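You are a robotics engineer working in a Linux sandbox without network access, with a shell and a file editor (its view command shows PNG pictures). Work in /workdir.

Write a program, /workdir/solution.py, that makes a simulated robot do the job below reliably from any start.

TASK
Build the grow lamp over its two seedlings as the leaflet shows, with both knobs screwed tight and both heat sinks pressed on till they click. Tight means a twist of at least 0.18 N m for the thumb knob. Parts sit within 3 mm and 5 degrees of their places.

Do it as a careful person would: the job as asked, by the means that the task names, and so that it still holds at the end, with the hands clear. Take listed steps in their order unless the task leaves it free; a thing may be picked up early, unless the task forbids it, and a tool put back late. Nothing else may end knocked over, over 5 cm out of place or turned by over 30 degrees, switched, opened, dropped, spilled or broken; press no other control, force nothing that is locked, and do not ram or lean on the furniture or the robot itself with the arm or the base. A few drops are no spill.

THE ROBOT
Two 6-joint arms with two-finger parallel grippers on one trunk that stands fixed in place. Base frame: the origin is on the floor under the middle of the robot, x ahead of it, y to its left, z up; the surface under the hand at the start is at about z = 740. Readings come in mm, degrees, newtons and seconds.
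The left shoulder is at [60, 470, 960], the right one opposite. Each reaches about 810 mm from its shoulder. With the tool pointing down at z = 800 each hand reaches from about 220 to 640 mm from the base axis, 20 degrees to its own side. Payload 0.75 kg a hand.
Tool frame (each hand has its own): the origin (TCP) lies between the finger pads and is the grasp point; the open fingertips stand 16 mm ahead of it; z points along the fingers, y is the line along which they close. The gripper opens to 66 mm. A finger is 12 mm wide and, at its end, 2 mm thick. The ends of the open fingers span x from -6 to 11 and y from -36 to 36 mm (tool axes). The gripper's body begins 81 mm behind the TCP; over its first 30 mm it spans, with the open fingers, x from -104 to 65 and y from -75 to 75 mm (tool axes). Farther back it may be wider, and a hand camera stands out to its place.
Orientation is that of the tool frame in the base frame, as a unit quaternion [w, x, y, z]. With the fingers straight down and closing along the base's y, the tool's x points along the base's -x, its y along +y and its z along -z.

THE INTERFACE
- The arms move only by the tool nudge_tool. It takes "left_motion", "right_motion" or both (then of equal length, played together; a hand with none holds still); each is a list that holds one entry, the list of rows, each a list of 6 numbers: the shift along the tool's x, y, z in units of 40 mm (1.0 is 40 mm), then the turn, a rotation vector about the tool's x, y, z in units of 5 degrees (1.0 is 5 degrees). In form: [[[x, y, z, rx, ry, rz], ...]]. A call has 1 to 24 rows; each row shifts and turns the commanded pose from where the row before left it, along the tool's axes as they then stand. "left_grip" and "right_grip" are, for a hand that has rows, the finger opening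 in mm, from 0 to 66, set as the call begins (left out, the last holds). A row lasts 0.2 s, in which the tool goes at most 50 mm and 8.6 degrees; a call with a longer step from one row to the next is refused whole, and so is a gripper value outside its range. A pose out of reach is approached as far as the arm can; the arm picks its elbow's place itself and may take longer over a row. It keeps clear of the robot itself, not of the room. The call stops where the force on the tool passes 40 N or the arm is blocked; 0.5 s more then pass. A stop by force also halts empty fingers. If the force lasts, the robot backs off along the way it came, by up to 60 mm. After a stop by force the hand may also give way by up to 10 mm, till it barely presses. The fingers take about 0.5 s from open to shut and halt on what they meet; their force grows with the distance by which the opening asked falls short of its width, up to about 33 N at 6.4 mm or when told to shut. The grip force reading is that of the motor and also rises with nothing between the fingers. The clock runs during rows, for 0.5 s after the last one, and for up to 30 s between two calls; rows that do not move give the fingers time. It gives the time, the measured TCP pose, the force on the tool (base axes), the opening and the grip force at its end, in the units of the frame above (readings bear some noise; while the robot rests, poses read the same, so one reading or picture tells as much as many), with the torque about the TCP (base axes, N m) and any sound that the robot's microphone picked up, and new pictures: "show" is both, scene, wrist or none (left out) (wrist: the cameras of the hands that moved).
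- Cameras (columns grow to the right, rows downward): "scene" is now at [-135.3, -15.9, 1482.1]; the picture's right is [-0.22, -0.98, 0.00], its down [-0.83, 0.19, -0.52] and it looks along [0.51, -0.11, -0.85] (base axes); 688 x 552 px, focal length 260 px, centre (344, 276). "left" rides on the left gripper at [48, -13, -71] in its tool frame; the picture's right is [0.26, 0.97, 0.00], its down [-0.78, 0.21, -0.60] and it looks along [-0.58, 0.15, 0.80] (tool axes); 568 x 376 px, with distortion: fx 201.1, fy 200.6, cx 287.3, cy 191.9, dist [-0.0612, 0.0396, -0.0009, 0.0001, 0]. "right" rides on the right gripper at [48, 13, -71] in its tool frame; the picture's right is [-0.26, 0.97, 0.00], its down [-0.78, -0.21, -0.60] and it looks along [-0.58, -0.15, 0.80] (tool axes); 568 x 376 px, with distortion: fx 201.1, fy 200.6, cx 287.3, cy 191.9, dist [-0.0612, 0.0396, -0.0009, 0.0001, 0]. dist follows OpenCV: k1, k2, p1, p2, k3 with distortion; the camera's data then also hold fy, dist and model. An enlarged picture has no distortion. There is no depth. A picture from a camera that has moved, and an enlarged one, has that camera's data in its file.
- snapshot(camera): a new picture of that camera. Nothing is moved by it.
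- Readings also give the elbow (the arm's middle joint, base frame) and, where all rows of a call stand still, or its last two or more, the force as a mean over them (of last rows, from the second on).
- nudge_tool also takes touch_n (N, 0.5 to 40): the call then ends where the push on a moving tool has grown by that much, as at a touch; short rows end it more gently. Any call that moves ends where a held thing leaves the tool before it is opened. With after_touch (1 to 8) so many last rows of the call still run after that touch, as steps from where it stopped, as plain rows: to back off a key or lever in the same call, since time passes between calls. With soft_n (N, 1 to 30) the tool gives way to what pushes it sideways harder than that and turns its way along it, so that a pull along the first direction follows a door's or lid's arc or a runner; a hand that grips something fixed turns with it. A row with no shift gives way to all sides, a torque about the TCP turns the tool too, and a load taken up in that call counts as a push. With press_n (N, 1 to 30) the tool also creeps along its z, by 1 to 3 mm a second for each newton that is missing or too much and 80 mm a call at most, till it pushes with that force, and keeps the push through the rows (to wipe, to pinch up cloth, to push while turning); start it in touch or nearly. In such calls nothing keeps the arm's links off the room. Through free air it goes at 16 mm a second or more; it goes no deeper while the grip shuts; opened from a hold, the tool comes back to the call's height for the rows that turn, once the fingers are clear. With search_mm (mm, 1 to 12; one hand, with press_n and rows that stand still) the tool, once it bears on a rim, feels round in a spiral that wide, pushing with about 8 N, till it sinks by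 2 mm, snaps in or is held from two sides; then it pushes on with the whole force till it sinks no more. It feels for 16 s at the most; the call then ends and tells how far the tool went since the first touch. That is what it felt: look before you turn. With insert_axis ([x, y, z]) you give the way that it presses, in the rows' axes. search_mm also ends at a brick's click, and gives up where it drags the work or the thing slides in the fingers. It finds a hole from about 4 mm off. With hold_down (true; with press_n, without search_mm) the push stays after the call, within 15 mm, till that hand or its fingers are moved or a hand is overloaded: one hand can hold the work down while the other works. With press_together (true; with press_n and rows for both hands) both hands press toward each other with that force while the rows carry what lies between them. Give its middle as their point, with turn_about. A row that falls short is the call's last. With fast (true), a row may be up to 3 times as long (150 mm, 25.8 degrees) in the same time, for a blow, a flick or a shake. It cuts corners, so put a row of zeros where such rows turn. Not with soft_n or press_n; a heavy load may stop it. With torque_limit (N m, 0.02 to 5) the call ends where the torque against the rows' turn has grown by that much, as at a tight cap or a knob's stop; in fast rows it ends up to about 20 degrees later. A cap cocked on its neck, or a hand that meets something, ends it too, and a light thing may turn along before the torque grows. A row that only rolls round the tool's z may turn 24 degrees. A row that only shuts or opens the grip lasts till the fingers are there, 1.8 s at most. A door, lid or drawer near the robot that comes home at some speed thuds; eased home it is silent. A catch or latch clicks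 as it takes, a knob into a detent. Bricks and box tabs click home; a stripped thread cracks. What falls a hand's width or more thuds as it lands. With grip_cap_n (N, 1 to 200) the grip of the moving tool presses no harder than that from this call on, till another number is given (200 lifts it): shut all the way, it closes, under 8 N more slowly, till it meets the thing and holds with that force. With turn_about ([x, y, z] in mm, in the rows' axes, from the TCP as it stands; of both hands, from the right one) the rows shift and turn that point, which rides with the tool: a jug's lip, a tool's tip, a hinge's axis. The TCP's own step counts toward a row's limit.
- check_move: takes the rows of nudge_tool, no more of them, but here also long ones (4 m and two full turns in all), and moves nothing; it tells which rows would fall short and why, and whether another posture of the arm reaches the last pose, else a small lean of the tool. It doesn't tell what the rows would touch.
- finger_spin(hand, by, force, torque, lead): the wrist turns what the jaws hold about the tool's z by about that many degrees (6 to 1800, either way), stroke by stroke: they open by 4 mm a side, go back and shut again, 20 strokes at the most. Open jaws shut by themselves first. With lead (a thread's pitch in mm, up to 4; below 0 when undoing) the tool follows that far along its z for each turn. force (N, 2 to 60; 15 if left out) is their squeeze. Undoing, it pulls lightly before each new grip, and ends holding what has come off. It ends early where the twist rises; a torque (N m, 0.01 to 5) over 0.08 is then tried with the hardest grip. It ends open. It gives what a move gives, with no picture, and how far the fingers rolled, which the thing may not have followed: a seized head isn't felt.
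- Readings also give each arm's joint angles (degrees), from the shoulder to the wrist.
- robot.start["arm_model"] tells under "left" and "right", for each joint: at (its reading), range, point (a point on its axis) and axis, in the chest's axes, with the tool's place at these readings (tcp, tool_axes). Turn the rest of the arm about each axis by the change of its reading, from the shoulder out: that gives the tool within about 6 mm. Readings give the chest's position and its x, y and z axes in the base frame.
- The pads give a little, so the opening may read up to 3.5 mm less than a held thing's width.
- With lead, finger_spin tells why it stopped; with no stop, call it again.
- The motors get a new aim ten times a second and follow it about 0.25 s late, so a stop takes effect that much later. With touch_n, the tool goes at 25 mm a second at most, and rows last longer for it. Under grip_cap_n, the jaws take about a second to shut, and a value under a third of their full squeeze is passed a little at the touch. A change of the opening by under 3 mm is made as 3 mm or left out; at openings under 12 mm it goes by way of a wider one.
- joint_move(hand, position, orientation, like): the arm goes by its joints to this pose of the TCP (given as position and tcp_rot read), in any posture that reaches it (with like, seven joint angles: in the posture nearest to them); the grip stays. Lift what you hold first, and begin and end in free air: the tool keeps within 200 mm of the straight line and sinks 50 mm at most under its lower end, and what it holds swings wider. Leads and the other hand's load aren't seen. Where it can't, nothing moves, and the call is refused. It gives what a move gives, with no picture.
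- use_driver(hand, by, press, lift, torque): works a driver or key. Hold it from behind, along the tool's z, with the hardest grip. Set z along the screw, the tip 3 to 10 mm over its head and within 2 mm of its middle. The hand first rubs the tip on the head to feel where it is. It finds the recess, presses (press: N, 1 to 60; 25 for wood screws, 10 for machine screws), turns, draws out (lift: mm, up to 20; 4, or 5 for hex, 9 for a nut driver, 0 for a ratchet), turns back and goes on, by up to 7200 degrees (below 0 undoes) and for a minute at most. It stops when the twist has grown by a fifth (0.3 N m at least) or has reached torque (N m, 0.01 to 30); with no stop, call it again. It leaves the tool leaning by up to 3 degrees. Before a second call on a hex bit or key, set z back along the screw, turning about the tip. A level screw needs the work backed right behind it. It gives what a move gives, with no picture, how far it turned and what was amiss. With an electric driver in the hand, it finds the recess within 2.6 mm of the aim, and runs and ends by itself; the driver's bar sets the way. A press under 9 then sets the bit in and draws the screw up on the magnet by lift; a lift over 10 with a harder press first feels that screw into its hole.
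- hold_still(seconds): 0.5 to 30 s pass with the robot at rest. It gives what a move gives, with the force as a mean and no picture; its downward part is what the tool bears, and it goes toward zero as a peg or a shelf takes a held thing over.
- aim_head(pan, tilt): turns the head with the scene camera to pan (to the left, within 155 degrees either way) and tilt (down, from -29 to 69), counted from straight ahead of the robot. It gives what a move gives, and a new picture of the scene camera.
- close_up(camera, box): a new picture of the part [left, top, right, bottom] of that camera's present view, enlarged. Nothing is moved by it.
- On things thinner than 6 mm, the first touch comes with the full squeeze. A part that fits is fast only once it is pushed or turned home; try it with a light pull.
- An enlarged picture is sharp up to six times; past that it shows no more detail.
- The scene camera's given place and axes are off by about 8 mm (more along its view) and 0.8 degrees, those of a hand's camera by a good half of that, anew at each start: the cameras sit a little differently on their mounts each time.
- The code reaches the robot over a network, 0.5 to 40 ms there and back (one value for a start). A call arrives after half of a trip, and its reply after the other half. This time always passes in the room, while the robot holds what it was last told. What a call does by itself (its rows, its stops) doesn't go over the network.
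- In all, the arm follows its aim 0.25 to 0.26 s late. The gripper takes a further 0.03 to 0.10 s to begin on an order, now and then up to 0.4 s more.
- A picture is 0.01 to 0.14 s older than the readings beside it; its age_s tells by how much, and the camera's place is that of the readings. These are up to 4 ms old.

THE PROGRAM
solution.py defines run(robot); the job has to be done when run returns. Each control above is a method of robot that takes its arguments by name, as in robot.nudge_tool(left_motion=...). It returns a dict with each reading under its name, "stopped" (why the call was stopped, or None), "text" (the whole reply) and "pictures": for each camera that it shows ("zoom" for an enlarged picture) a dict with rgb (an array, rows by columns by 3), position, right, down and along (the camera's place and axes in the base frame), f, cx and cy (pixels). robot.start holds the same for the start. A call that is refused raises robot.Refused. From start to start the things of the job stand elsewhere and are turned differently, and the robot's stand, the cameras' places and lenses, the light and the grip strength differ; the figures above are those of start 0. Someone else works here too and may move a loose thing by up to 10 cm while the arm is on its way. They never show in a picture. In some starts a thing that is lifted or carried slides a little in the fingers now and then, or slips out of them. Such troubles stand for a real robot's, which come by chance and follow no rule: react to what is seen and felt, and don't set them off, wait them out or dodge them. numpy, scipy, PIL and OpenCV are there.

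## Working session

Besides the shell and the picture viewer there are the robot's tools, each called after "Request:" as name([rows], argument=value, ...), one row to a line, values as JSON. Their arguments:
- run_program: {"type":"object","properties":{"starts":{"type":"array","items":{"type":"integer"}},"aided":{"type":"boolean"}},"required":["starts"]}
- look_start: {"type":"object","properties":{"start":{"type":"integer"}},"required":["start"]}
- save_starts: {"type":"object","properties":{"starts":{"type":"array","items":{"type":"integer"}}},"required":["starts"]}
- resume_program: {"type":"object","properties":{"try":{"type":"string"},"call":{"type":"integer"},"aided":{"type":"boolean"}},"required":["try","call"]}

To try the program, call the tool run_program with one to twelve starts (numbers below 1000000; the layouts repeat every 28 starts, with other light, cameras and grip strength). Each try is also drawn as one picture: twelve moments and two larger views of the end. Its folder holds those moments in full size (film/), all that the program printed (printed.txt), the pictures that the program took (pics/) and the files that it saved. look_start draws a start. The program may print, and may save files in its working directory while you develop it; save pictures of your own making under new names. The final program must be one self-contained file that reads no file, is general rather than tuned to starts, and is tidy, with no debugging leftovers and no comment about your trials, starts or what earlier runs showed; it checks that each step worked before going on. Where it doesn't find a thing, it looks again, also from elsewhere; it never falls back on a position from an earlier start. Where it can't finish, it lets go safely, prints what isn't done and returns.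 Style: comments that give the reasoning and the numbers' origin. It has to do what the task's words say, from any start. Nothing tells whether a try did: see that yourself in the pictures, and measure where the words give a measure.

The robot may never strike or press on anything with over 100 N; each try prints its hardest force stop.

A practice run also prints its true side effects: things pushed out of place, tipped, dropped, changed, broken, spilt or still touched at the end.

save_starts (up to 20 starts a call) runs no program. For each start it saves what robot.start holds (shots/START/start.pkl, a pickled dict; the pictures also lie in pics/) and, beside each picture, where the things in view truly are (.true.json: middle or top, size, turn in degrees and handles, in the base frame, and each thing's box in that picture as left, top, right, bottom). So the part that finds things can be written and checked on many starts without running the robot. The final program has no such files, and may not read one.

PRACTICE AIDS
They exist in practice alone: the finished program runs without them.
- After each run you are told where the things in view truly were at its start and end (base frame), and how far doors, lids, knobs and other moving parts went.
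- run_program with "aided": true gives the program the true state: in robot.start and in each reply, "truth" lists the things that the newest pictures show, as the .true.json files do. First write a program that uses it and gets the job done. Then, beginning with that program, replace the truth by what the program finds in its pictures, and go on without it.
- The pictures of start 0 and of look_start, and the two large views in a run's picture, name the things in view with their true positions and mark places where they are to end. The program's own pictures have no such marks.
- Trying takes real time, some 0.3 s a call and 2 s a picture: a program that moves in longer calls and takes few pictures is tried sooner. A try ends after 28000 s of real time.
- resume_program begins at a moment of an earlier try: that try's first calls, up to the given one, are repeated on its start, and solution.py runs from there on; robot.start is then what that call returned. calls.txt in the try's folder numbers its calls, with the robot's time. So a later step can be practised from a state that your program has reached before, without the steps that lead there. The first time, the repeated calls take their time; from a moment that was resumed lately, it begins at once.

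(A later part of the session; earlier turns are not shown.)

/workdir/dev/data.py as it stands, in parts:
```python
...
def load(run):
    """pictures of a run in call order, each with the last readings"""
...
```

```bash
cd /workdir; cat src/50_handling.py
```

```text
# ---------------------------------------------------------------- planning grips

LEANS = range(0, 50, 5)


class Place:
    """Where a part goes: a point in the frame of the thing that carries it (none: a spot on the table).

    depth is how far the part travels from first meeting its carrier till it is seated.
    """

    def __init__(self, carrier, at, depth=0.0, yaw=0.0):
        self.carrier, self.at, self.depth, self.yaw = carrier, np.array(at, float), depth, yaw
        self.marks = [carrier] if carrier else []

    @property
    def pose(self):
        if not self.carrier:
            return upright(self.at, self.yaw)
        return upright(apply(self.carrier.pose, self.at), yaw_of(self.carrier.pose))

    def focus(self, mark):
        """The point of that mark that matters for this place."""
        return raised(self.pose, self.depth)[:3, 3]


class Studs(Place):
    """The bar's place, given by the tips of the two studs."""

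    def __init__(self, posts):
        super().__init__(posts[0], (0, 0, 0), POST_TOP - SHOULDER)
        self.marks = posts

    @property
    def pose(self):
        a, b = (self.focus(post) for post in self.marks)
        return upright((a + b) / 2 - self.depth * UP, np.degrees(np.arctan2(*(a - b)[1::-1])))

    def focus(self, mark):
        return apply(mark.pose, (0, 0, POST_TOP))


def standing(m):
    return upright(m[:3, 3], yaw_of(m))


def hover_of(kind):
    """How far above the grip the open fingers are clear of the part."""
    return kind.height - kind.tip + 12


class Planner(Rig):
    """Chooses arm and grip for each move of a part."""

    def grips(self, arm, kind, m, ground, rise):
        """The cost of each grip (heading, lean, offset) that is possible on a part at m and rise above it."""
        costs = {}
        for grip in itertools.product(kind.headings, LEANS, kind.offsets):
            tool = standing(m) @ kind.grip(*grip)
            slack = arm.slack(tool)
            if slack < 0 or arm.slack(raised(tool, rise)) < 0:
                continue
            q = arm.angles(tool)
            near, wide = ground.headroom(self.body(arm, q, kind.opening, load=False))
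            if near > 0:
                costs[grip] = (grip[1] / 15 + grip[2] / 25 + 2 * (wide < 0) + max(0, 1 - slack / 12)
                               + abs(q[5]) / 120 + abs(q[3]) / 40)
        return costs

    def strokes(self, arm, m, costs):
        """For a knob at m: how far each of these grips can be turned clockwise, in whole lobes."""
        spans = {}
        for heading, lean, offset in costs:
            roll, span = arm.angles(standing(m) @ KNOB.grip(heading, lean))[5], 0
            while span < 270 and ((heading - span - 15) % 360, lean, offset) in costs:
                roll, before = arm.angles(standing(m) @ KNOB.grip(heading - span - 15, lean))[5], roll
                if abs(roll - before) > 90:
                    break
                span += 15
            spans[heading, lean, offset] = span // 45 * 45
        return spans

    def endings(self, arm, thing, place):
        """The cost of each grip with which the thing can be put in that place."""
        kind = thing.kind
        costs = self.grips(arm, kind, place.pose, self.ground(thing), max(hover_of(kind), place.depth + 20))
        if kind is KNOB and place.carrier:
            spans = self.strokes(arm, place.pose, costs)
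            costs = {grip: 0.2 * costs[grip] + grip[1] / 4 + 500 / spans[grip] for grip in costs if spans[grip]}
        return costs

    @staticmethod
    def pair(kind, first, second):
        """The cheapest two grips that are the same on the part, up to its symmetry: cost, first, second."""
        best = {}
        for grip in sorted(second, key=second.get, reverse=True):
            best[grip[0] % kind.symmetry if kind.keyed else 0, *grip[1:]] = grip
        pairs = [(grip, best.get((grip[0] % kind.symmetry if kind.keyed else 0, *grip[1:]))) for grip in first]
        return min([(first[a] + second[b], a, b) for a, b in pairs if b], default=(np.inf, None, None))

    def spots(self, thing):
        """Bare spots of the table near the middle, where a part can wait for the other arm."""
        bare = ndimage.distance_transform_edt(self.ground(thing).tops < TABLE + 1) * CELL
        bare = np.minimum(bare, self.table_edge)
        radius = norm(thing.kind.shape.hull[:, :2], axis=1).max()
        points = grid((220, 520), (-200, 200), pitch=20)
        room = bare[tuple(cells_of(points).T)] - radius
        found = []
        for i in np.argsort(np.abs(points[:, 1]) + points[:, 0] - 4 * np.minimum(room, 35)):
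            if room[i] > 12 and all(norm(points[i] - other) > 45 for other in found):
                found.append(points[i])
        return [(*point, TABLE) for point in found[:8]]

    def plan(self, thing, place):
        """The cheapest next move of the thing towards its place: cost, arm, grip, where to, grip there."""
        kind, ground = thing.kind, self.ground(thing)
        starts = {arm: self.grips(arm, kind, thing.pose, ground, hover_of(kind)) for arm in self.arms}
        ends = {arm: self.endings(arm, thing, place) for arm in self.arms}
        moves = [(cost, arm, a, place, b) for arm in self.arms for cost, a, b in [self.pair(kind, starts[arm], ends[arm])]]
        # Setting a part down on the way costs time and is one more chance for a slip.
        least = 6 + sum(min([np.inf] + [c for costs in side.values() for c in costs.values()]) for side in (starts, ends))
        if kind not in (BAR, SAUCER) and min(move[0] for move in moves) > least + 2:
            loose = copy.copy(kind)
            loose.headings = range(0, 360, 15)
            for spot in self.spots(thing):
                there = {arm: self.grips(arm, loose, pose(spot), ground, hover_of(kind)) for arm in self.arms}
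                for yaw, first, second in itertools.product(range(0, kind.symmetry if kind.keyed else 1, 15),
                                                            self.arms, self.arms):
                    turned = [{((heading - yaw) % 360, *rest): cost for (heading, *rest), cost in there[arm].items()}
                              for arm in (first, second)]
                    cost, a, b = self.pair(kind, starts[first], turned[0])
                    cost += 6 + self.pair(kind, turned[1], ends[second])[0]
                    moves.append((cost, first, a, Place(None, spot, yaw=yaw), b))
        return min(moves, key=lambda move: move[0])


# ---------------------------------------------------------------- picking and placing

class Handler(Planner):
    """Picks parts up and puts them in their places, looking before and after each contact."""

    def sight(self, arm, thing, reach=8.0, spin=8.0, sink=3.0, tilt=0.7):
        """Look at a thing that should be within reach mm and spin degrees of its pose; tells whether it is."""
        kind = thing.kind
        view = self.view(arm, apply(thing.pose, kind.shape.hull), reach + 3)
        spin = min(spin, kind.symmetry / 2)
        m, share, _ = locate([view], kind.shape, thing.pose, (reach, reach, sink, 0, 0, spin),
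                             (5, 5, sink / 2, tilt, tilt, 5 if spin else 0.01), self.others(thing))
        if share > SEEN:
            thing.pose = m
        return share > SEEN

    def sight_load(self, arm):
        """Measure how the load lies in the fingers; it may have slid or swung between the pads."""
        thing, kind = arm.load, arm.load.kind
        view = self.view(arm, apply(thing.pose, kind.shape.hull), 5)
        m = view.tool @ arm.hold
        pads = inv(m) @ upright(apply(view.tool, (0, 0, 9)), yaw_of(view.tool))
        spin = 12 if kind in (KNOB, SINK) else 0  # these two may turn as the fingers shut
        # The fingers' gap shows that it is there, so a poorer match will do against a background of its colour.
        best = 0.7 * SEEN
        for extent in ((3, 2.5, 2, 0, 3, spin), (5, 1.5, 8, 0, 3, spin), (4, 1.5, 4, 0, 14, spin)):
            found, share, _ = locate([view], kind.shape, m, extent, (3, 2, 3, 1, 5, 3 if kind.symmetry else .01),
                                     frame=pads)
            if share > best:
                arm.hold, best = inv(view.tool) @ found, share + 0.05
            if best > 0.7:
                break
        thing.pose = arm.tool @ arm.hold
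        return best > 0.7 * SEEN

    def pick(self, arm, thing, grip):
        """Take the thing with that grip. Gives False, with nothing touched, if it stands otherwise than planned."""
        kind, planned = thing.kind, thing.pose
        arm.opening = kind.opening
        self.travel(arm, raised(standing(planned) @ kind.grip(*grip), hover_of(kind)))
        if not self.sight(arm, thing, spin=8 if thing.measured else 90):
            self.find_again(arm, thing)
            return False
        thing.measured = True
        if not kind.keyed:
            turned = wrap(yaw_of(thing.pose) - yaw_of(planned))
            grip = (grip[0] - turned, *grip[1:])
        elif abs(wrap(yaw_of(thing.pose) - yaw_of(planned))) > 6:
            return False
        tool = standing(thing.pose) @ kind.grip(*grip)
        if min(arm.slack(tool), arm.slack(raised(tool, hover_of(kind)))) < -2:
            return False
        arm.line(raised(tool, hover_of(kind) - 6))
        arm.settle(raised(tool, hover_of(kind) - 8), side=1.5, height=4, tilt=1.5, spin=2)
        arm.line(raised(tool, 4), 10, free=False)
        if arm.tool[2, 3] > tool[2, 3] + 8:
            arm.line(raised(tool, hover_of(kind)), free=False)
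            raise Trouble(f"the fingers met something over the {kind.name}")
        arm.settle(tool, side=1.0, height=0.8, tilt=1.0, spin=1.5)
        gap = arm.grip(0, kind.force, 4)
        if not kind.width - 4.5 < gap < kind.width + 2:
            self.let_go(arm, kind)
            raise Trouble(f"the fingers shut to {gap} mm on the {kind.name}")
        # The fingers centre the part between them.
        arm.load, arm.hold = thing, inv(arm.tool) @ thing.pose
        arm.hold[1, 3] -= apply(arm.hold, inv(thing.pose)[:3] @ np.append(tool[:3, 3], 1))[1]
        arm.line(raised(arm.tool, 30), 10, free=False)
        return True

    def let_go(self, arm, kind):
        """Ease off, open, and rise clear of the part."""
        arm.follow([arm.q], free=False)
        arm.load = None
        arm.grip(kind.opening, rows=2)
        arm.line(raised(arm.tool, hover_of(kind)), 12)

    def peek(self, arm, place, tool):
        """A pose near the place from which the camera best sees it past the load."""
        ground, thing, best = self.ground(), arm.load, (-np.inf, raised(tool, place.depth + 15))
        lens = arm.lens
        level = upright((0, 0, 0), yaw_of(tool))
        for ahead, aside, above in itertools.product((-25, 0, 25), (-50, -25, 0, 25, 50), (15, 35)):
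            m = shifted(tool, apply(level, (ahead, aside, place.depth + above)))
            if arm.slack(m) < 0 or ground.headroom(self.body(arm, arm.angles(m), arm.gap))[0] < 8:
                continue
            view, seen = self.masked(View(lens, m @ arm.mount), arm, m), []
            for mark in place.marks:
                edges = view.outline(mark.kind.shape, mark.pose, [(thing.kind.shape, m @ arm.hold)])[0]
                near = norm(apply(mark.pose, edges.at) - place.focus(mark), axis=1) < thing.kind.surround
                seen.append(np.log(1 + edges.weight[near].sum()))
            best = max(best, (sum(seen) - norm([ahead, aside, above]) / 250, m), key=lambda option: option[0])
        return best[1]

    def sight_place(self, arm, place):
        """Measure the place with the camera that measures the load, so that their errors cancel."""
        radius = arm.load.kind.surround
        for mark in place.marks:
            hull = apply(mark.pose, mark.kind.shape.hull)
            view = self.view(arm, hull[norm(hull - place.focus(mark), axis=1) < radius], 5)
            frame = inv(mark.pose) @ upright(place.focus(mark), yaw_of(mark.pose))
            spin = 1 if mark.kind.symmetry else 0.01
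            m, share, _ = locate([view], mark.kind.shape, mark.pose, (4, 4, 2, 0, 0, 0), (3, 3, 1.5, .4, .4, spin),
                                 self.others(mark), frame)
            if share < SEEN:
                raise Trouble(f"the {mark.kind.name} is not seen where it should be")
            mark.pose = m

    def put(self, arm, place, grip):
        """Bring the load into its place, with that grip's heading; it is still held afterwards."""
        kind = arm.load.kind
        # The load's turn at its place follows from how it lies in the fingers.
        turned = wrap(grip[0] + yaw_of(place.pose) + 180 - yaw_of(arm.tool) + yaw_of(arm.load.pose) - yaw_of(place.pose))
        turned = np.round(turned / kind.symmetry) * kind.symmetry if kind.keyed and place.carrier else turned

        def seated():
            return place.pose @ upright((0, 0, 0), turned) @ inv(arm.hold)

        for attempt in range(9):
            if attempt % 3 == 0:
                self.travel(arm, self.peek(arm, place, seated()))
                self.check_load(arm)
                self.sight_load(arm)
                self.sight_place(arm, place)
            if self.lower(arm, place, seated()):
                return
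        raise Trouble(f"the {kind.name} does not go in")

    def check_load(self, arm):
        if arm.gap < arm.load.kind.width - 6:
            thing, arm.load = arm.load, None
            raise Trouble(f"the {thing.kind.name} slipped out of the fingers")

    def line_up(self, arm, tool, depth):
        """Bring the load just over the mouth of its place, from above, so that the joints are already sliding."""
        arm.follow([arm.angles(raised(tool, max(depth + 14, (arm.tool - tool)[2, 3] - 10))),
                    arm.angles(raised(tool, depth + 10))], 15)
        arm.line(raised(tool, depth + 6))
        arm.settle(raised(tool, depth + 3), arm.hold[:3, 3], 0.5, 2, 0.7, 0.5 * arm.load.kind.per_mm, 4)

    def lower(self, arm, place, tool):
        """One try at entering the place; tells whether the load went down to its seat."""
        self.line_up(arm, tool, place.depth)
        if not place.carrier:
            arm.line(raised(tool, -2), 3, free=False)
            return True

        def height():
            return arm.load.at[2] - (tool @ arm.hold)[2, 3]

        before = place.depth
        for level in sorted({max(place.depth - 6, -1), max(place.depth - 15, -1), -1}, reverse=True):
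            arm.line(raised(tool, level), 3, free=False)
            # The joints' springs press it on with a few newtons; circling a little lets it find the opening.
            for radius in (0.8, 1.5, 2.3, None):
                if height() < max(2.5, before - 0.4 * (min(before, place.depth) - level)):
                    break
                if not radius:
                    arm.line(raised(arm.tool, place.depth + 6 - height()), 6, free=False)
                    return False
                self.stir(arm, raised(tool, level), radius)
            before = height()
        return True

    def stir(self, arm, tool, radius):
        """Take the load once round a small level circle, twisting it to and fro, and back to the middle."""
        kind, middle = arm.load.kind, pose(apply(tool, arm.hold[:3, 3]))
        twist = 0.5 * radius * kind.per_mm * kind.keyed
        path = [middle @ upright((radius * np.cos(a), radius * np.sin(a), 0), twist * np.sin(2.5 * a)) @ inv(middle) @ tool
                for a in np.linspace(0, 2.4 * np.pi, 20)]
        arm.follow([arm.angles(m) for m in [tool, *path, tool]], None, free=False)
```

```bash
cd /workdir; cat dev/wrap.py dev/x_knob.py build.sh dev/show.py dev/base.py
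```

```text
# ================================================================ development wrapper
import pickle, time, base64, zlib, traceback, functools
np.set_printoptions(precision=2, suppress=True, linewidth=220)
KINDS={k.name:k for k in (BASE,SAUCER,BAR,POST,POT,SHADE,MODULE,KNOB,SINK,HOLDER)}
NAMES={'lamp base':BASE,'pot saucer':SAUCER,'lamp bar':BAR,'square post':POST,'seedling pot':POT,'lamp shade':SHADE,'light module':MODULE,'thumb knob':KNOB,'heat sink':SINK,'post holder':HOLDER}
class DEV: out=None; n=0; t=0; depth=0; fits=[]; g=None; done=[]; log=[]; last=None; truth=None; pics=0
def P(*a): print('%4d %5.0f '%(DEV.n,DEV.t)+'  '*DEV.depth+' '.join(map(str,a)),file=DEV.out,flush=True)
def v6(m): return np.r_[m[:3,3],turn_of(m[:3,:3])]
def kname(shape): return next((k.name for k in KINDS.values() if k.shape is shape),'?')
def brief(x):
    if isinstance(x,Arm): return x.name[0].upper()
    if isinstance(x,Thing): return '%s%s'%(x.kind.name,x.at.round().astype(int))
    if isinstance(x,Kind): return x.name
    if isinstance(x,Place): return ('place' if x.carrier else 'spot')+str(x.pose[:3,3].round().astype(int))
    if isinstance(x,np.ndarray) and x.shape==(4,4): return str(x[:3,3].round(1))
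    if isinstance(x,(tuple,list)): return '('+','.join(map(brief,x))+')'
    if isinstance(x,float): return '%.2f'%x
    return str(x)
def traced(cls,name,inline=False):
    f=getattr(cls,name)
    @functools.wraps(f)
    def w(self,*a,**k):
        if not inline: P(name,*map(brief,a))
        DEV.depth+=1
        try: r=f(self,*a,**k)
        except Trouble as e:
            if not hasattr(e,'told'): e.told=1; P('TROUBLE',e)
            raise
        finally: DEV.depth-=1
        if inline: P(name,*map(brief,a),'->',brief(r))
        elif r is False: P('-> False')
        return r
    setattr(cls,name,w)
_call=Rig.call
def call(self,name,**k):
    DEV.n+=1; r=_call(self,name,**k)
    if 'time' in r: DEV.t=r['time']
    if 'left_position' in r: DEV.last=r
    DEV.log.append((name,k,{a:b for a,b in r.items() if a not in('pictures','truth')},[(a.q.copy(),a.aim) for a in self.arms]))
    extra=[l for l in r.get('text','').split('\n') if re.search('sound|reach|left the',l) and 'none' not in l.lower()]
    if r.get('stopped') or extra: P('!!',name,r.get('stopped'),extra)
    return r
Rig.call=call
_fit=fit
def fit(views,shape,start,freedom,spans=(2.5,1.5,1.,.7),others=(),prior=None,frame=np.eye(4)):
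    r=_fit(views,shape,start,freedom,spans,others,prior,frame); ref=getattr(DEV,'ref',None); ref=start if ref is None else ref
    i=len(DEV.fits); v=views[0]
    if hasattr(v,'tool'):
        P('fit#%d %s %.2f'%(i,kname(shape),r[1]),r[0][:3,3],'yaw %.1f tilt %.1f'%(yaw_of(r[0]),tilt_of(r[0])),'d',v6(inv(ref@frame)@r[0]@frame).round(1))
        DEV.fits.append(dict(n=DEV.n,png=cv2.imencode('.png',v.rgb)[1],blocked=cv2.imencode('.png',v.blocked)[1],f=v.f,middle=v.middle,camera=v.camera,tool=v.tool,kind=kname(shape),ref=ref,start=start,args=getattr(DEV,'args',None),freedom=freedom,others=[(kname(s),m) for s,m in others],frame=frame,result=r))
    return r
_locate=locate
def locate(views,shape,m,extent,*a,**k):
    DEV.ref=m; DEV.args=extent
    try: return _locate(views,shape,m,extent,*a,**k)
    finally: DEV.ref=DEV.args=None
_line,_settle,_grip=Arm.line,Arm.settle,Arm.grip
def line(self,goal,*a,**k):
    r=_line(self,goal,*a,**k); p=self.hold[:3,3] if self.load else np.zeros(3)
    if VERBOSE: P('line z%.1f'%goal[2,3],'err',apply(self.tool,p)-apply(goal,p),turn_of(self.tool[:3,:3]@goal[:3,:3].T),'F',DEV.last[self.name+'_force'],self.gap)
    return r
def settle(self,goal,point=(0,0,0),*a,**k):
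    n=DEV.n; r=_settle(self,goal,point,*a,**k)
    if VERBOSE: P('settle %d'%(DEV.n-n),'err',apply(self.tool,point)-apply(goal,point),turn_of(self.tool[:3,:3]@goal[:3,:3].T))
    return r
def grip(self,*a,**k):
    r=_grip(self,*a,**k)
    if VERBOSE: P('grip',a,r,DEV.last[self.name+'_finger_force'])
    return r
Arm.line,Arm.settle,Arm.grip=line,settle,grip
_stir=Builder.stir
def stir(self,arm,goal,radius,*a):
    n=DEV.n; _stir(self,arm,goal,radius,*a); p=arm.hold[:3,3]
    if VERBOSE: P('stir %.1f'%radius,'err',apply(arm.tool,p)-apply(goal,p),turn_of(arm.tool[:3,:3]@goal[:3,:3].T),'F',DEV.last[arm.name+'_force'])
Builder.stir=stir
for n_ in TRACED:
    if hasattr(Builder,n_): traced(Builder,n_)
for n_ in ('plan','sits'): traced(Builder,n_,True)
def state(g):
    return dict(n=DEV.n,things=[{**t.__dict__,'kind':t.kind.name} for t in g.things],done=list(DEV.done),
        rig={k:v for k,v in g.__dict__.items() if k not in('robot','arms','things') and not callable(v)},
        arms=[{**{k:v for k,v in a.__dict__.items() if k!='rig'},'lens':{**a.lens,'rgb':0*a.lens['rgb']},'load':g.things.index(a.load) if a.load else None} for a in g.arms])
def checkpoint(g,tag):
    open('cp_%s.bin'%tag,'wb').write(zlib.compress(pickle.dumps(state(g)))); P('CHECKPOINT',tag,'call',DEV.n)
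def restore(robot,s):
    g=Builder.__new__(Builder); g.robot=robot; g.__dict__.update(s['rig']); g.things=[]; g.arms=[]
    for d in s['things']:
        t=Thing.__new__(Thing); t.__dict__.update(d); t.kind=KINDS[d['kind']]; g.things.append(t)
    for d in s['arms']:
        a=Arm.__new__(Arm); a.__dict__.update(d); a.rig=g; a.load=None if d['load'] is None else g.things[d['load']]; g.arms.append(a)
    DEV.n=s['n']; DEV.replay=list(s['done']); DEV.done=list(s['done']); DEV.last=robot.start
    return g
_mount=Builder.mount
def mount(self,kind,*a,**k):
    if getattr(DEV,'replay',None): return self.things[DEV.replay.pop(0)]
    if len(DEV.done)>=STOP_AFTER: raise StopIteration
    t=_mount(self,kind,*a,**k); DEV.done.append(self.things.index(t)); checkpoint(self,len(DEV.done)); return t
Builder.mount=mount
def true_of(name,at):
    T=[t for t in DEV.last.get('truth') or [] if name in t['name']]
    t=min(T,key=lambda t:norm(np.array(t['centre'][:2])-at[:2]),default=None)
    return t and (t['centre'],t['yaw'],t['tilt'])
def report(a,tag):
    r=DEV.last; P(tag,'tool',a.tool[:3,3],'yaw %.1f'%yaw_of(a.tool),'gap',a.gap,r[a.name+'_finger_force'],'F',r[a.name+'_force'],'T',r[a.name+'_torque'])
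def said(r): P('TEXT',[l for l in r['text'].split('\n') if not re.match(r'(left|right|chest|head|time|truth)',l)])
def true_things(g):
    r=g.call('snapshot',camera='scene'); return r.get('truth') or []
def run(robot):
    DEV.out=open('out.txt','w'); DEV.n=0; DEV.fits=[]; DEV.done=[]; DEV.log=[]; DEV.depth=0; DEV.replay=None; t0=time.process_time()
    try:
        if STATE: g=restore(robot,pickle.loads(zlib.decompress(base64.b64decode(STATE))))
        else:
            g=Builder(robot); begin(g); checkpoint(g,0)
        DEV.g=g; experiment(g)
    except StopIteration: pass
    except Exception as e:
        P('END',traceback.format_exc() if not isinstance(e,Trouble) else e); print('FAILED',repr(e))
    finally:
        P('cpu %.0f'%(time.process_time()-t0)); pickle.dump(DEV.fits,open('fits.pkl','wb')); pickle.dump(DEV.log,open('log.pkl','wb')); DEV.out.close()
def begin(g):
    T=g.robot.start['truth']
    g.things=[Thing(NAMES[t['name']],upright((*t['centre'][:2],t['foot_top_z'][0]),t['yaw'])) for t in T if t['name'] in NAMES]
    B=g.all(BASE)[0]; X,Y=np.meshgrid(*[MAP_CORNER[i]+CELL*np.arange(MAP_SIZE[i]) for i in(0,1)],indexing='ij')
    g.clutter[np.hypot(X-B.at[0]-40,Y-B.at[1]+450)<60]=840; g.table_edge=np.maximum(X-(B.at[0]-175),0)
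    for a in g.arms: g.park(a)
    g.call('aim_head',pan=0,tilt=48)
    for box in((130,130,370,322),(318,130,558,322),(224,130,464,322)): g.call('close_up',camera='scene',box=list(box))
    d=g.calibrate(B); P('base',v6(B.pose))
    for a in g.arms: P(a.name,a.zero,v6(a.mount@inv(a.nominal_mount)))
def experiment(g): g.build()
def fetch(g,kind,place):
    for _ in range(5):
        (c,a,grip,target,end),k=min(((g.plan(t,place),t) for t in g.all(kind) if not t.fitted),key=lambda o:o[0][0])
        if not g.pick(a,k,grip): continue
        if target is place: return a,k,end
        g.put(a,target,end); g.let_go(a,kind); g.sits(a,k,target)
def resync(g,a):
    q0=a.q.copy(); x,y,z,w=Rotation.from_matrix(a.aim[:3,:3]).as_quat()
    r=g.call('joint_move',hand=a.name,position=list(map(float,a.aim[:3,3])),orientation=[float(v) for v in(w,x,y,z)]); P('resync dq',a.q-q0,'aim-q',a.solve(a.aim)-a.q); said(r)
def do_knob(g,post,test):
    place=Place(post,(0,0,SHOULDER+BAR_TOP),10)
    a,k,end=fetch(g,KNOB,place)
    span=g.strokes(a,place.pose,g.grips(a,KNOB,place.pose,g.ground(k),30))[end]; P('span',span,end)
    def lower(arm,place,tool):
        g.line_up(arm,tool,place.depth); DEV.tool=tool
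        arm.line(raised(tool,4),2,free=False); P('foot over bar',arm.load.at[2]-place.pose[2,3])
        return True
    g.lower=lower; g.put(a,place,end); del g.lower
    tool=a.tool; axis=apply(tool,a.hold[:3,3]*(1,0,1)); a.load=None; turned=0; fast=end[1]==0
    def at(angle,turned,press=0): return raised(swivel(axis,-angle)@tool,-1.1*turned/360-press)
    a.grip(0,10,2)
    while turned<3600:
        stop=a.follow([a.angles(at(x,turned+x,2 if turned<300 else 0)) for x in range(0,span+1,5)],80 if fast else 30,free=False,torque_limit=0.1,fast=fast)
        report(a,'stroke %d'%turned); P('   err',apply(a.tool,a.hold[:3,3]*(1,0,1))-axis,true_of('knob',axis))
        if stop: said(DEV.last); break
        turned+=span; a.grip(42,200,1)
        a.follow([a.angles(at(x,turned)) for x in range(span,-1,-5)],110 if fast else 35,fast=fast)
        a.settle(at(0,turned),(0,0,9),1.0,2,1.5,3,2); a.grip(0,10,4)
    now=wrap(yaw_of(tool)-yaw_of(a.tool)-span/2)+span/2; P('stopped at',now,'aim-q',a.solve(a.aim)-a.q)
    a.grip(42,200,1); report(a,'opened'); P('aim-q',a.solve(a.aim)-a.q); resync(g,a)
    a.follow([a.angles(at(x,turned+now)) for x in np.linspace(now,now%45,20)],35); now%=45; a.settle(at(now,turned+now),(0,0,9),1.0,2,1.5,3,2)
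    a.grip(0,20,4); report(a,'gripped'); P(true_of('knob',axis))
    if test:
        for x in range(2,50,2):
            a.follow([a.angles(at(now+x,turned))],None,free=False,rest=1); report(a,'step %d'%x); P('      ',true_of('knob',axis))
            if 'sound' in DEV.last['text']: said(DEV.last)
            if abs(DEV.last[a.name+'_torque'][2])>.75: break
    else:
        stop=a.follow([a.angles(at(now+x,turned)) for x in np.arange(0,40,1.5)],None,free=False,torque_limit=0.3); report(a,'tight'); said(DEV.last); P(true_of('knob',axis))
    g.let_go(a,KNOB); resync(g,a); k.pose=place.pose; k.fitted=True; g.sight(a,k,4,90,6); P(true_of('knob',axis))
def experiment(g):
    global LEANS
    g.build(); bar=g.all(BAR)[0]
    T=true_things(g); DEV.last['truth']=T
    if any(t['tilt']>3 for t in T if t['name'] in NAMES): raise Trouble('bad replay')
    posts=sorted([t for t in g.all(POST)],key=lambda t:t.at[1])
    LEANS=[25]; do_knob(g,posts[0],False); LEANS=range(0,50,5); do_knob(g,posts[1],True)
    shades=[g.mount(SHADE,Place(bar,(s*HOLE,0,-12),26)) for s in (1,-1)]
    for s in shades: g.mount(MODULE,Place(s,(0,0,37),7))
    for s in shades:
      s.pose=upright(s.at,yaw_of(bar.pose)); place=Place(s,(0,0,37),17)
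      a,k,end=fetch(g,SINK,place)
      def lower(arm,place,tool):
        g.line_up(arm,tool,place.depth); DEV.tool=tool; arm.line(raised(tool,13)); arm.settle(raised(tool,10),arm.hold[:3,3],.5,2,.7,1,3); checkpoint(g,'s')
        for h in (5,2,-1,-4,-8,-12,-16,-20,-24):
            stop=arm.line(raised(tool,h),2,free=False); P('foot over seat',arm.load.at[2]-place.pose[2,3],true_of('sink',place.pose[:3,3])); said(DEV.last)
            if stop or 'click' in DEV.last['text']: break
        return True
      g.lower=lower; g.put(a,place,end); del g.lower
      g.let_go(a,SINK); g.sits(a,k,place); k.fitted=True
#!/bin/bash
# build.sh [final] | [-s checkpoint.bin] [-n stop_after] [-q] [extra.py]
cd /workdir
if [ "$1" = final ]; then cat src/*.py > solution.py; exit; fi
S=""; N=99; V=True; X=""
while [ $# -gt 0 ]; do case $1 in -s) S=$(base64 -w0 $2); python3 -c "import pickle,zlib;print('resume at call',pickle.loads(zlib.decompress(open('$2','rb').read()))['n'])"; shift;; -n) N=$2; shift;; -q) V=False;; *) X=$1;; esac; shift; done
{ cat src/*.py; echo; echo "STATE='$S'; STOP_AFTER=$N; VERBOSE=$V; TRACED='mount pick put lower let_go find_again calibrate screw press draw_nearer recover survey set_upright'.split()"; cat dev/wrap.py $X; } > solution.py
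python3 -c "exec(open('solution.py').read())"
# show.py run i j k... : overlays of fits
exec(open('/workdir/dev/base.py').read()); exec(src('15'))
KINDS={k.name:k for k in (BASE,SAUCER,BAR,POST,POT,SHADE,MODULE,KNOB,SINK,HOLDER)}
def rundir(r): return sorted(glob.glob(ROOT+'runs/%s*'%r))[0]
def fits(run): return pickle.load(open(rundir(run)+'/fits.pkl','rb'))
def view_of(d):
    v=View(dict(rgb=cv2.imdecode(d['png'],1),f=d['f'],cx=d['middle'][0]+.5,cy=d['middle'][1]+.5),d['camera']); v.blocked=cv2.imdecode(d['blocked'],0); v.tool=d['tool']; return v
def others_of(d): return [(KINDS[k].shape,m) for k,m in d['others']]
def picture(d,m=None,label='',crop=False):
    im=draw(view_of(d),[(KINDS[d['kind']].shape,d['result'][0] if m is None else m)],2,.6,others_of(d),crop); cv2.putText(im,label,(5,30),0,1,(0,0,255),2); return im
def grid_sheet(ims,cols=3,w=500,name='a'):
    h=w*376//568; S=np.zeros((-(-len(ims)//cols)*h,cols*w,3),np.uint8)
    for i,im in enumerate(ims):
        s=min(w/im.shape[1],h/im.shape[0]); im=cv2.resize(im,None,fx=s,fy=s,interpolation=cv2.INTER_AREA)[:h,:w]; S[i//cols*h:i//cols*h+im.shape[0],i%cols*w:i%cols*w+im.shape[1]]=im
    cv2.imwrite(ROOT+'pics/%s.png'%name,S)
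if __name__=='__main__':
    F=fits(sys.argv[1]); I=list(map(int,sys.argv[2:])); ims=[picture(F[i],label='%d %.2f'%(i,F[i]['result'][1])) for i in I]
    grid_sheet(ims,*((2,720) if len(I)<=4 else (3,500)))
import sys,pickle,glob,json,os
ROOT='/workdir/'
def src(*names):
    return ''.join(open(f).read() for n in names for f in sorted(glob.glob(ROOT+'src/%s*.py'%n)))
exec(src('00','10','20','30')); exec(open(ROOT+'dev/stub.py').read())
import data
from scipy.spatial import cKDTree
class Fake:
    def __init__(s,n=0): s.start=pickle.load(open(ROOT+'shots/%d/start.pkl'%n,'rb'))
def truth(n): return json.load(open(ROOT+'shots/%d/pics/000_scene.true.json'%n))['things']
def rig0():
    g=Rig0(Fake(0)); R,L=g.arms['right'],g.arms['left']
    R.zero=np.array([-0.62,0.08,-0.17,1.75,0.34,-0.05]); L.zero=np.array([-0.15,0.39,-0.33,0.51,-0.34,-2.33])
    R.mount=R.mount@pose((3.85,2.17,1.84),(.1,.58,.01)); L.mount=L.mount@pose((0,0,0))
    R.mount=pose((3.85,2.17,1.84),(.1,.58,.01))@R.nominal_mount; L.mount=pose((-3.12,1.02,-3.02),(-.12,.02,.07))@L.nominal_mount
    return g
def views_of(run):
    g=rig0(); out={}
    for d in data.load(ROOT+'runs/'+run):
        if d['kind']!='zoom' or d['cam']=='scene': continue
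        for a in g.arms.values(): a.read(d['read'])
        a=g.arms[d['cam']]; p=dict(d['pic'],rgb=cv2.imread(d['file'])[...,::-1].copy())
        v=View(p,a.tool@a.mount); v.tools={h:b.tool for h,b in g.arms.items()}; v.cam=d['cam']; v.gaps={h:b.gap for h,b in g.arms.items()}
        out[int(d['file'].split('/')[-1][:3])]=v
    return out
def draw(v,items,k=2,gamma=0.6,others=(),crop=True):
    im=(255*(v.rgb[...,::-1]/255.)**gamma).astype(np.uint8); im[v.blocked>0]=im[v.blocked>0]*.7+(0,0,50)
    im=cv2.resize(im,None,fx=k,fy=k,interpolation=cv2.INTER_CUBIC); U=[]
    for shape,m in items:
        e,uv,n=v.outline(shape,m,others); U.append(uv)
        for p,h in zip(uv,e.hue): cv2.circle(im,tuple(np.round(((p+.5)*k-.5)*16).astype(int)),16,(0,255,0) if h.any() else (0,255,255),-1,cv2.LINE_AA,4)
    U=np.vstack(U)
    if crop and len(U):
        a=np.maximum((U.min(0)-15)*k,0).astype(int); b=((U.max(0)+15)*k).astype(int); im=im[a[1]:b[1],a[0]:b[0]]
    return im
def sheet(ims,name='a',cols=3,cell=460):
    rows=-(-len(ims)//cols); S=np.zeros((rows*cell,cols*cell,3),np.uint8)
    for i,im in enumerate(ims):
        s=cell/max(im.shape[:2]); im=cv2.resize(im,None,fx=s,fy=s,interpolation=cv2.INTER_AREA if s<1 else cv2.INTER_CUBIC)[:cell,:cell]
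        S[i//cols*cell:i//cols*cell+im.shape[0],i%cols*cell:i%cols*cell+im.shape[1]]=im
    cv2.imwrite(ROOT+'pics/%s.png'%name,S)
def fit_dims(make,D,obs,free,spans=(1.5,1,.7,.5,.4,.4),prior=1.0):
    """obs: list of [view,pose,freedom]; refines dims D[k] for k in free and the poses"""
    D0=dict(D)
    for sp in spans:
        S=make(D); Sd=[make({**D,k:D[k]+.03}) for k in free]; n=len(free); N=n+6*len(obs)
        A=np.zeros((N,N)); b=np.zeros(N)
        for i,k in enumerate(free): A[i,i]+=1/prior**2; b[i]-=(D[k]-D0[k])/prior**2
        for j,o in enumerate(obs):
            v,m,fr=o[:3]; e,uv,nm=v.outline(S,m); span=max(2,sp*v.scale(m[:3,3])); off,st=v.find_edges(e,uv,nm,span); eye=apply(inv(m),v.camera[:3,3])
            J=np.zeros((len(uv),N))
            for i,s in enumerate(Sd):
                q=s.edges(eye).at; d,ix=cKDTree(q).query(e.at); J[:,i]=np.where(d<.1,((v.pixels(apply(m,q[ix]))-uv)*nm).sum(1)/.03,0)
            for i,d in enumerate(.01*np.eye(6)): J[:,n+6*j+i]=((v.pixels(apply(m@pose(d[:3],d[3:]),e.at))-uv)*nm).sum(1)/.01
            w=edge_weights(e,off,st,2*span)/(.5*span)**2
            A+=J.T@(w[:,None]*J); b+=J.T@(w*off); s=slice(n+6*j,n+6*j+6); A[s,s]+=np.diag(1/np.square(fr,dtype=float))
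        x=np.linalg.solve(A,b)
        for i,k in enumerate(free): D[k]+=x[i]
        for j,o in enumerate(obs): o[1]=o[1]@pose(x[n+6*j:n+6*j+3],x[n+6*j+3:n+6*j+6])
    sd=np.sqrt(np.diag(inv(A)))
    print({k:'%.2f+-%.2f'%(D[k],sd[i]) for i,k in enumerate(free)})
```

```bash
cd /workdir; ls runs/017_start0 runs/017_start0/film | head -60; python3 - <<'E'
import json
T=json.load(open('shots/0/pics/000_scene.true.json'))
print(T.keys())
for t in T['things']: print({k:v for k,v in t.items() if k!='box'})
E
```

```text
runs/017_start0:
calls.txt
cp_10.bin
cp_7.bin
cp_8.bin
cp_9.bin
cp_s.bin
film
film.png
fits.pkl
log.pkl
out.txt
pics
printed.txt
solution.py

runs/017_start0/film:
00_378s.png
01_400s.png
02_448s.png
03_472s.png
04_525s.png
05_595s.png
06_664s.png
07_736s.png
08_817s.png
09_864s.png
10_958s.png
11_1039s.png
dict_keys(['time_s', 'things'])
{'name': 'lamp base', 'centre': [445.0, -40.0, 759.0], 'size': [272.0, 100.0, 38.0], 'yaw': -90.0, 'tilt': 0, 'foot_top_z': [740.0, 778.0]}
{'name': 'pot saucer', 'centre': [315.0, -71.0, 757.0], 'size': [190.0, 76.0, 34.0], 'yaw': -102.0, 'tilt': 0, 'foot_top_z': [740.0, 774.0], 'handles': [[315.0, -71.0, 764.0]]}
{'name': 'lamp bar', 'centre': [556.0, -50.0, 747.0], 'size': [268.0, 52.0, 14.0], 'yaw': -91.0, 'tilt': 0, 'foot_top_z': [740.0, 754.0]}
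{'name': 'square post', 'centre': [537.0, 171.0, 832.0], 'size': [20.0, 20.0, 164.0], 'yaw': -104.0, 'tilt': 0, 'foot_top_z': [750.0, 914.0]}
{'name': 'seedling pot', 'centre': [309.0, 104.0, 780.0], 'size': [53.0, 53.0, 80.0], 'yaw': 62.0, 'tilt': 0, 'foot_top_z': [740.0, 820.0]}
{'name': 'lamp shade', 'centre': [663.0, -270.0, 762.0], 'size': [46.0, 46.0, 44.0], 'yaw': -71.0, 'tilt': 0, 'foot_top_z': [740.0, 784.0]}
{'name': 'light module', 'centre': [365.0, 189.0, 749.0], 'size': [26.0, 26.0, 18.0], 'yaw': 5.0, 'tilt': 0, 'foot_top_z': [740.0, 758.0]}
{'name': 'square post', 'centre': [601.0, 154.0, 832.0], 'size': [20.0, 20.0, 164.0], 'yaw': -104.0, 'tilt': 0, 'foot_top_z': [750.0, 914.0]}
{'name': 'seedling pot', 'centre': [457.0, 178.0, 780.0], 'size': [53.0, 53.0, 80.0], 'yaw': -167.0, 'tilt': 0, 'foot_top_z': [740.0, 820.0]}
{'name': 'lamp shade', 'centre': [366.0, -366.0, 762.0], 'size': [46.0, 46.0, 44.0], 'yaw': 135.0, 'tilt': 0, 'foot_top_z': [740.0, 784.0]}
{'name': 'light module', 'centre': [293.0, -300.0, 749.0], 'size': [26.0, 26.0, 18.0], 'yaw': 141.0, 'tilt': 0, 'foot_top_z': [740.0, 758.0]}
{'name': 'thumb knob', 'centre': [497.0, -312.0, 753.0], 'size': [29.0, 29.0, 26.0], 'yaw': 81.0, 'tilt': 0, 'foot_top_z': [740.0, 766.0]}
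{'name': 'heat sink', 'centre': [475.0, -232.0, 755.0], 'size': [48.0, 48.0, 31.0], 'yaw': -110.0, 'tilt': 0, 'foot_top_z': [740.0, 771.0]}
{'name': 'thumb knob', 'centre': [558.0, -252.0, 753.0], 'size': [29.0, 29.0, 26.0], 'yaw': 113.0, 'tilt': 0, 'foot_top_z': [740.0, 766.0]}
{'name': 'heat sink', 'centre': [340.0, -228.0, 755.0], 'size': [48.0, 48.0, 31.0], 'yaw': 150.0, 'tilt': 0, 'foot_top_z': [740.0, 771.0]}
{'name': 'post holder', 'centre': [569.0, 163.0, 754.0], 'size': [44.0, 116.0, 28.0], 'yaw': -104.0, 'tilt': 0, 'foot_top_z': [740.0, 768.0]}
```

View /workdir/start0/pics/000_scene.png

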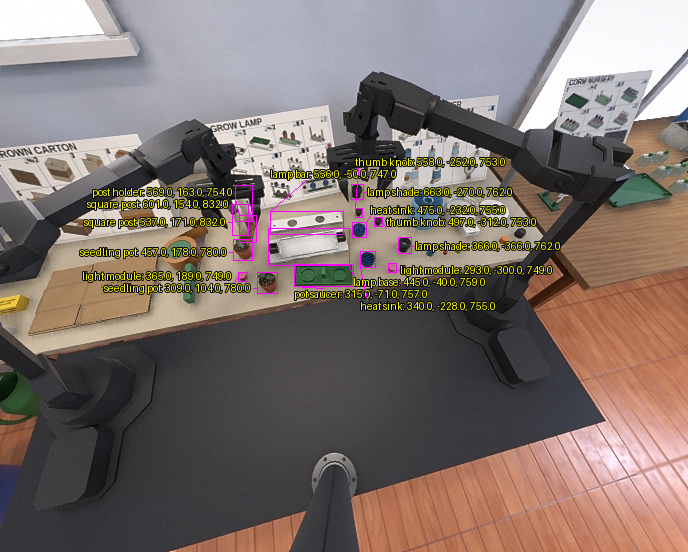

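```bash
cd /workdir; python3 - <<'E'
import pickle
L=pickle.load(open('runs/017_start0/log.pkl','rb'))
print(len(L))
for name,k,r,_ in L[-14:-2]:
    print(name, r.get('stopped'), r.get('right_force'), r.get('right_torque'), r.get('right_position'), {a:b for a,b in r.items() if 'sound' in a})
print(L[-6][2]['text'])
print(L[-6][2].keys())
import re
print(set(l for n,k,r,_ in L for l in r.get('text','').split('\n') if not re.match(r'(left|right|chest|head|time|truth)',l)))
E
ls pics | head -50; cat runs/017_start0/printed.txt | cut -c1-300 | tail -20
```

```text
353
nudge_tool None [12.1, 11.8, 0.8] [-0.05, 0.03, 0.01] [451.6, -93.1, 947.0] {}
nudge_tool None [4.6, 4.2, 3.6] [-0.12, 0.22, 0.01] [451.9, -93.2, 943.4] {}
nudge_tool None [3.0, 1.1, 3.6] [-0.18, 0.21, -0.05] [451.7, -91.9, 942.9] {}
nudge_tool None [-0.2, -0.4, 2.2] [-0.14, 0.02, 0.0] [451.2, -91.6, 940.6] {}
nudge_tool None [8.7, 9.9, 13.2] [-0.03, 0.33, 0.03] [453.4, -92.0, 938.7] {}
nudge_tool None [9.9, 9.9, 16.4] [-0.27, 0.24, -0.02] [453.3, -91.8, 938.6] {}
nudge_tool None [9.1, 7.0, 19.3] [-0.31, 0.16, 0.03] [453.5, -91.7, 938.5] {}
nudge_tool None [-5.1, -5.4, 12.3] [0.07, -0.22, 0.03] [453.4, -91.7, 938.4] {}
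nudge_tool None [5.5, 3.1, 19.7] [-0.27, 0.27, -0.03] [453.7, -91.6, 938.4] {}
nudge_tool None [-2.5, -6.2, 19.7] [-0.01, 0.02, 0.04] [454.8, -91.6, 937.9] {}
nudge_tool None [3.1, 3.7, 7.3] [-0.1, 0.04, 0.0] [455.0, -91.7, 938.3] {}
nudge_tool None [1.4, -0.2, -0.2] [0.05, -0.02, 0.02] [455.0, -91.8, 938.4] {}
time: 1031.2
left_position: [244.0, 479.6, 1035.2]
left_tcp_rot: [0.006, -0.021, 1.0, 0.003]
left_force: [1.4, 1.0, 0.2]
left_torque: [-0.01, 0.01, -0.03]
left_finger_gap: 46.5
left_finger_force: 0.1
left_joint angles: [-2.7, -33.9, 0.0, 125.3, -0.3, 87.9, -0.3]
left_elbow: [-57.9, 463.9, 1242.0]
right_position: [453.7, -91.6, 938.4]
right_tcp_rot: [0.027, -0.136, 0.99, 0.0]
right_force: [5.5, 3.1, 19.7]
right_torque: [-0.27, 0.27, -0.03]
right_finger_gap: 46.0
right_finger_force: 33.3
right_joint angles: [44.5, 39.8, 0.0, 53.1, -1.8, 84.7, 28.9]
right_elbow: [229.2, -303.0, 1153.0]
right joints allow a turn about the tool's z of: [140.0, -200.0]
chest position: [-0.4, 0.0, 960.0]
chest axes: [[1.0, 0.0, 0.0003], [0.0, 1.0, 0.0], [-0.0003, 0.0, 1.0]]
head pan, tilt: [0.1, 48.1]
dict_keys(['stopped', 'text', 'time', 'left_position', 'left_tcp_rot', 'left_force', 'left_torque', 'left_finger_gap', 'left_finger_force', 'left_joint angles', 'left_elbow', 'right_position', 'right_tcp_rot', 'right_force', 'right_torque', 'right_finger_gap', 'right_finger_force', 'right_joint angles', 'right_elbow', "right joints allow a turn about the tool's z of", 'chest position', 'chest axes', 'head pan, tilt'])
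{'stopped in row 11 (right hand): the torque grew by the amount asked; the commanded pose is now the measured one', '2.79 times; it has an f, cx and cy of its own', '4.45 times; it has an f, cx and cy of its own', '4.81 times; it has an f, cx and cy of its own', '3.49 times; it has an f, cx and cy of its own', '4.69 times; it has an f, cx and cy of its own', '5.79 times; it has an f, cx and cy of its own', '4.41 times; it has an f, cx and cy of its own', '5.52 times; it has an f, cx and cy of its own', '4.14 times; it has an f, cx and cy of its own', '2.88 times; it has an f, cx and cy of its own', '3.61 times; it has an f, cx and cy of its own', '3.01 times; it has an f, cx and cy of its own', '2.98 times; it has an f, cx and cy of its own', '2.72 times; it has an f, cx and cy of its own', '2.65 times; it has an f, cx and cy of its own', '3.91 times; it has an f, cx and cy of its own', '2.80 times; it has an f, cx and cy of its own', '3.06 times; it has an f, cx and cy of its own', '4.09 times; it has an f, cx and cy of its own', '4.28 times; it has an f, cx and cy of its own', '4.05 times; it has an f, cx and cy of its own', '3.10 times; it has an f, cx and cy of its own', '2.85 times; it has an f, cx and cy of its own', '3.13 times; it has an f, cx and cy of its own', 'stopped in row 2 (left hand): the held thing left the tool; the commanded pose is now the measured one', '4.11 times; it has an f, cx and cy of its own', '4.26 times; it has an f, cx and cy of its own', '4.54 times; it has an f, cx and cy of its own', 'taken', '2.53 times; it has an f, cx and cy of its own', 'stopped in row 15 (left hand): the held thing left the tool; the commanded pose is now the measured one', '3.74 times; it has an f, cx and cy of its own', '2.74 times; it has an f, cx and cy of its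 own', '2.46 times; it has an f, cx and cy of its own', '3.07 times; it has an f, cx and cy of its own', '4.46 times; it has an f, cx and cy of its own'}
a.png
b.png
c.png
FAILED Trouble('the right arm finds no free way')
```

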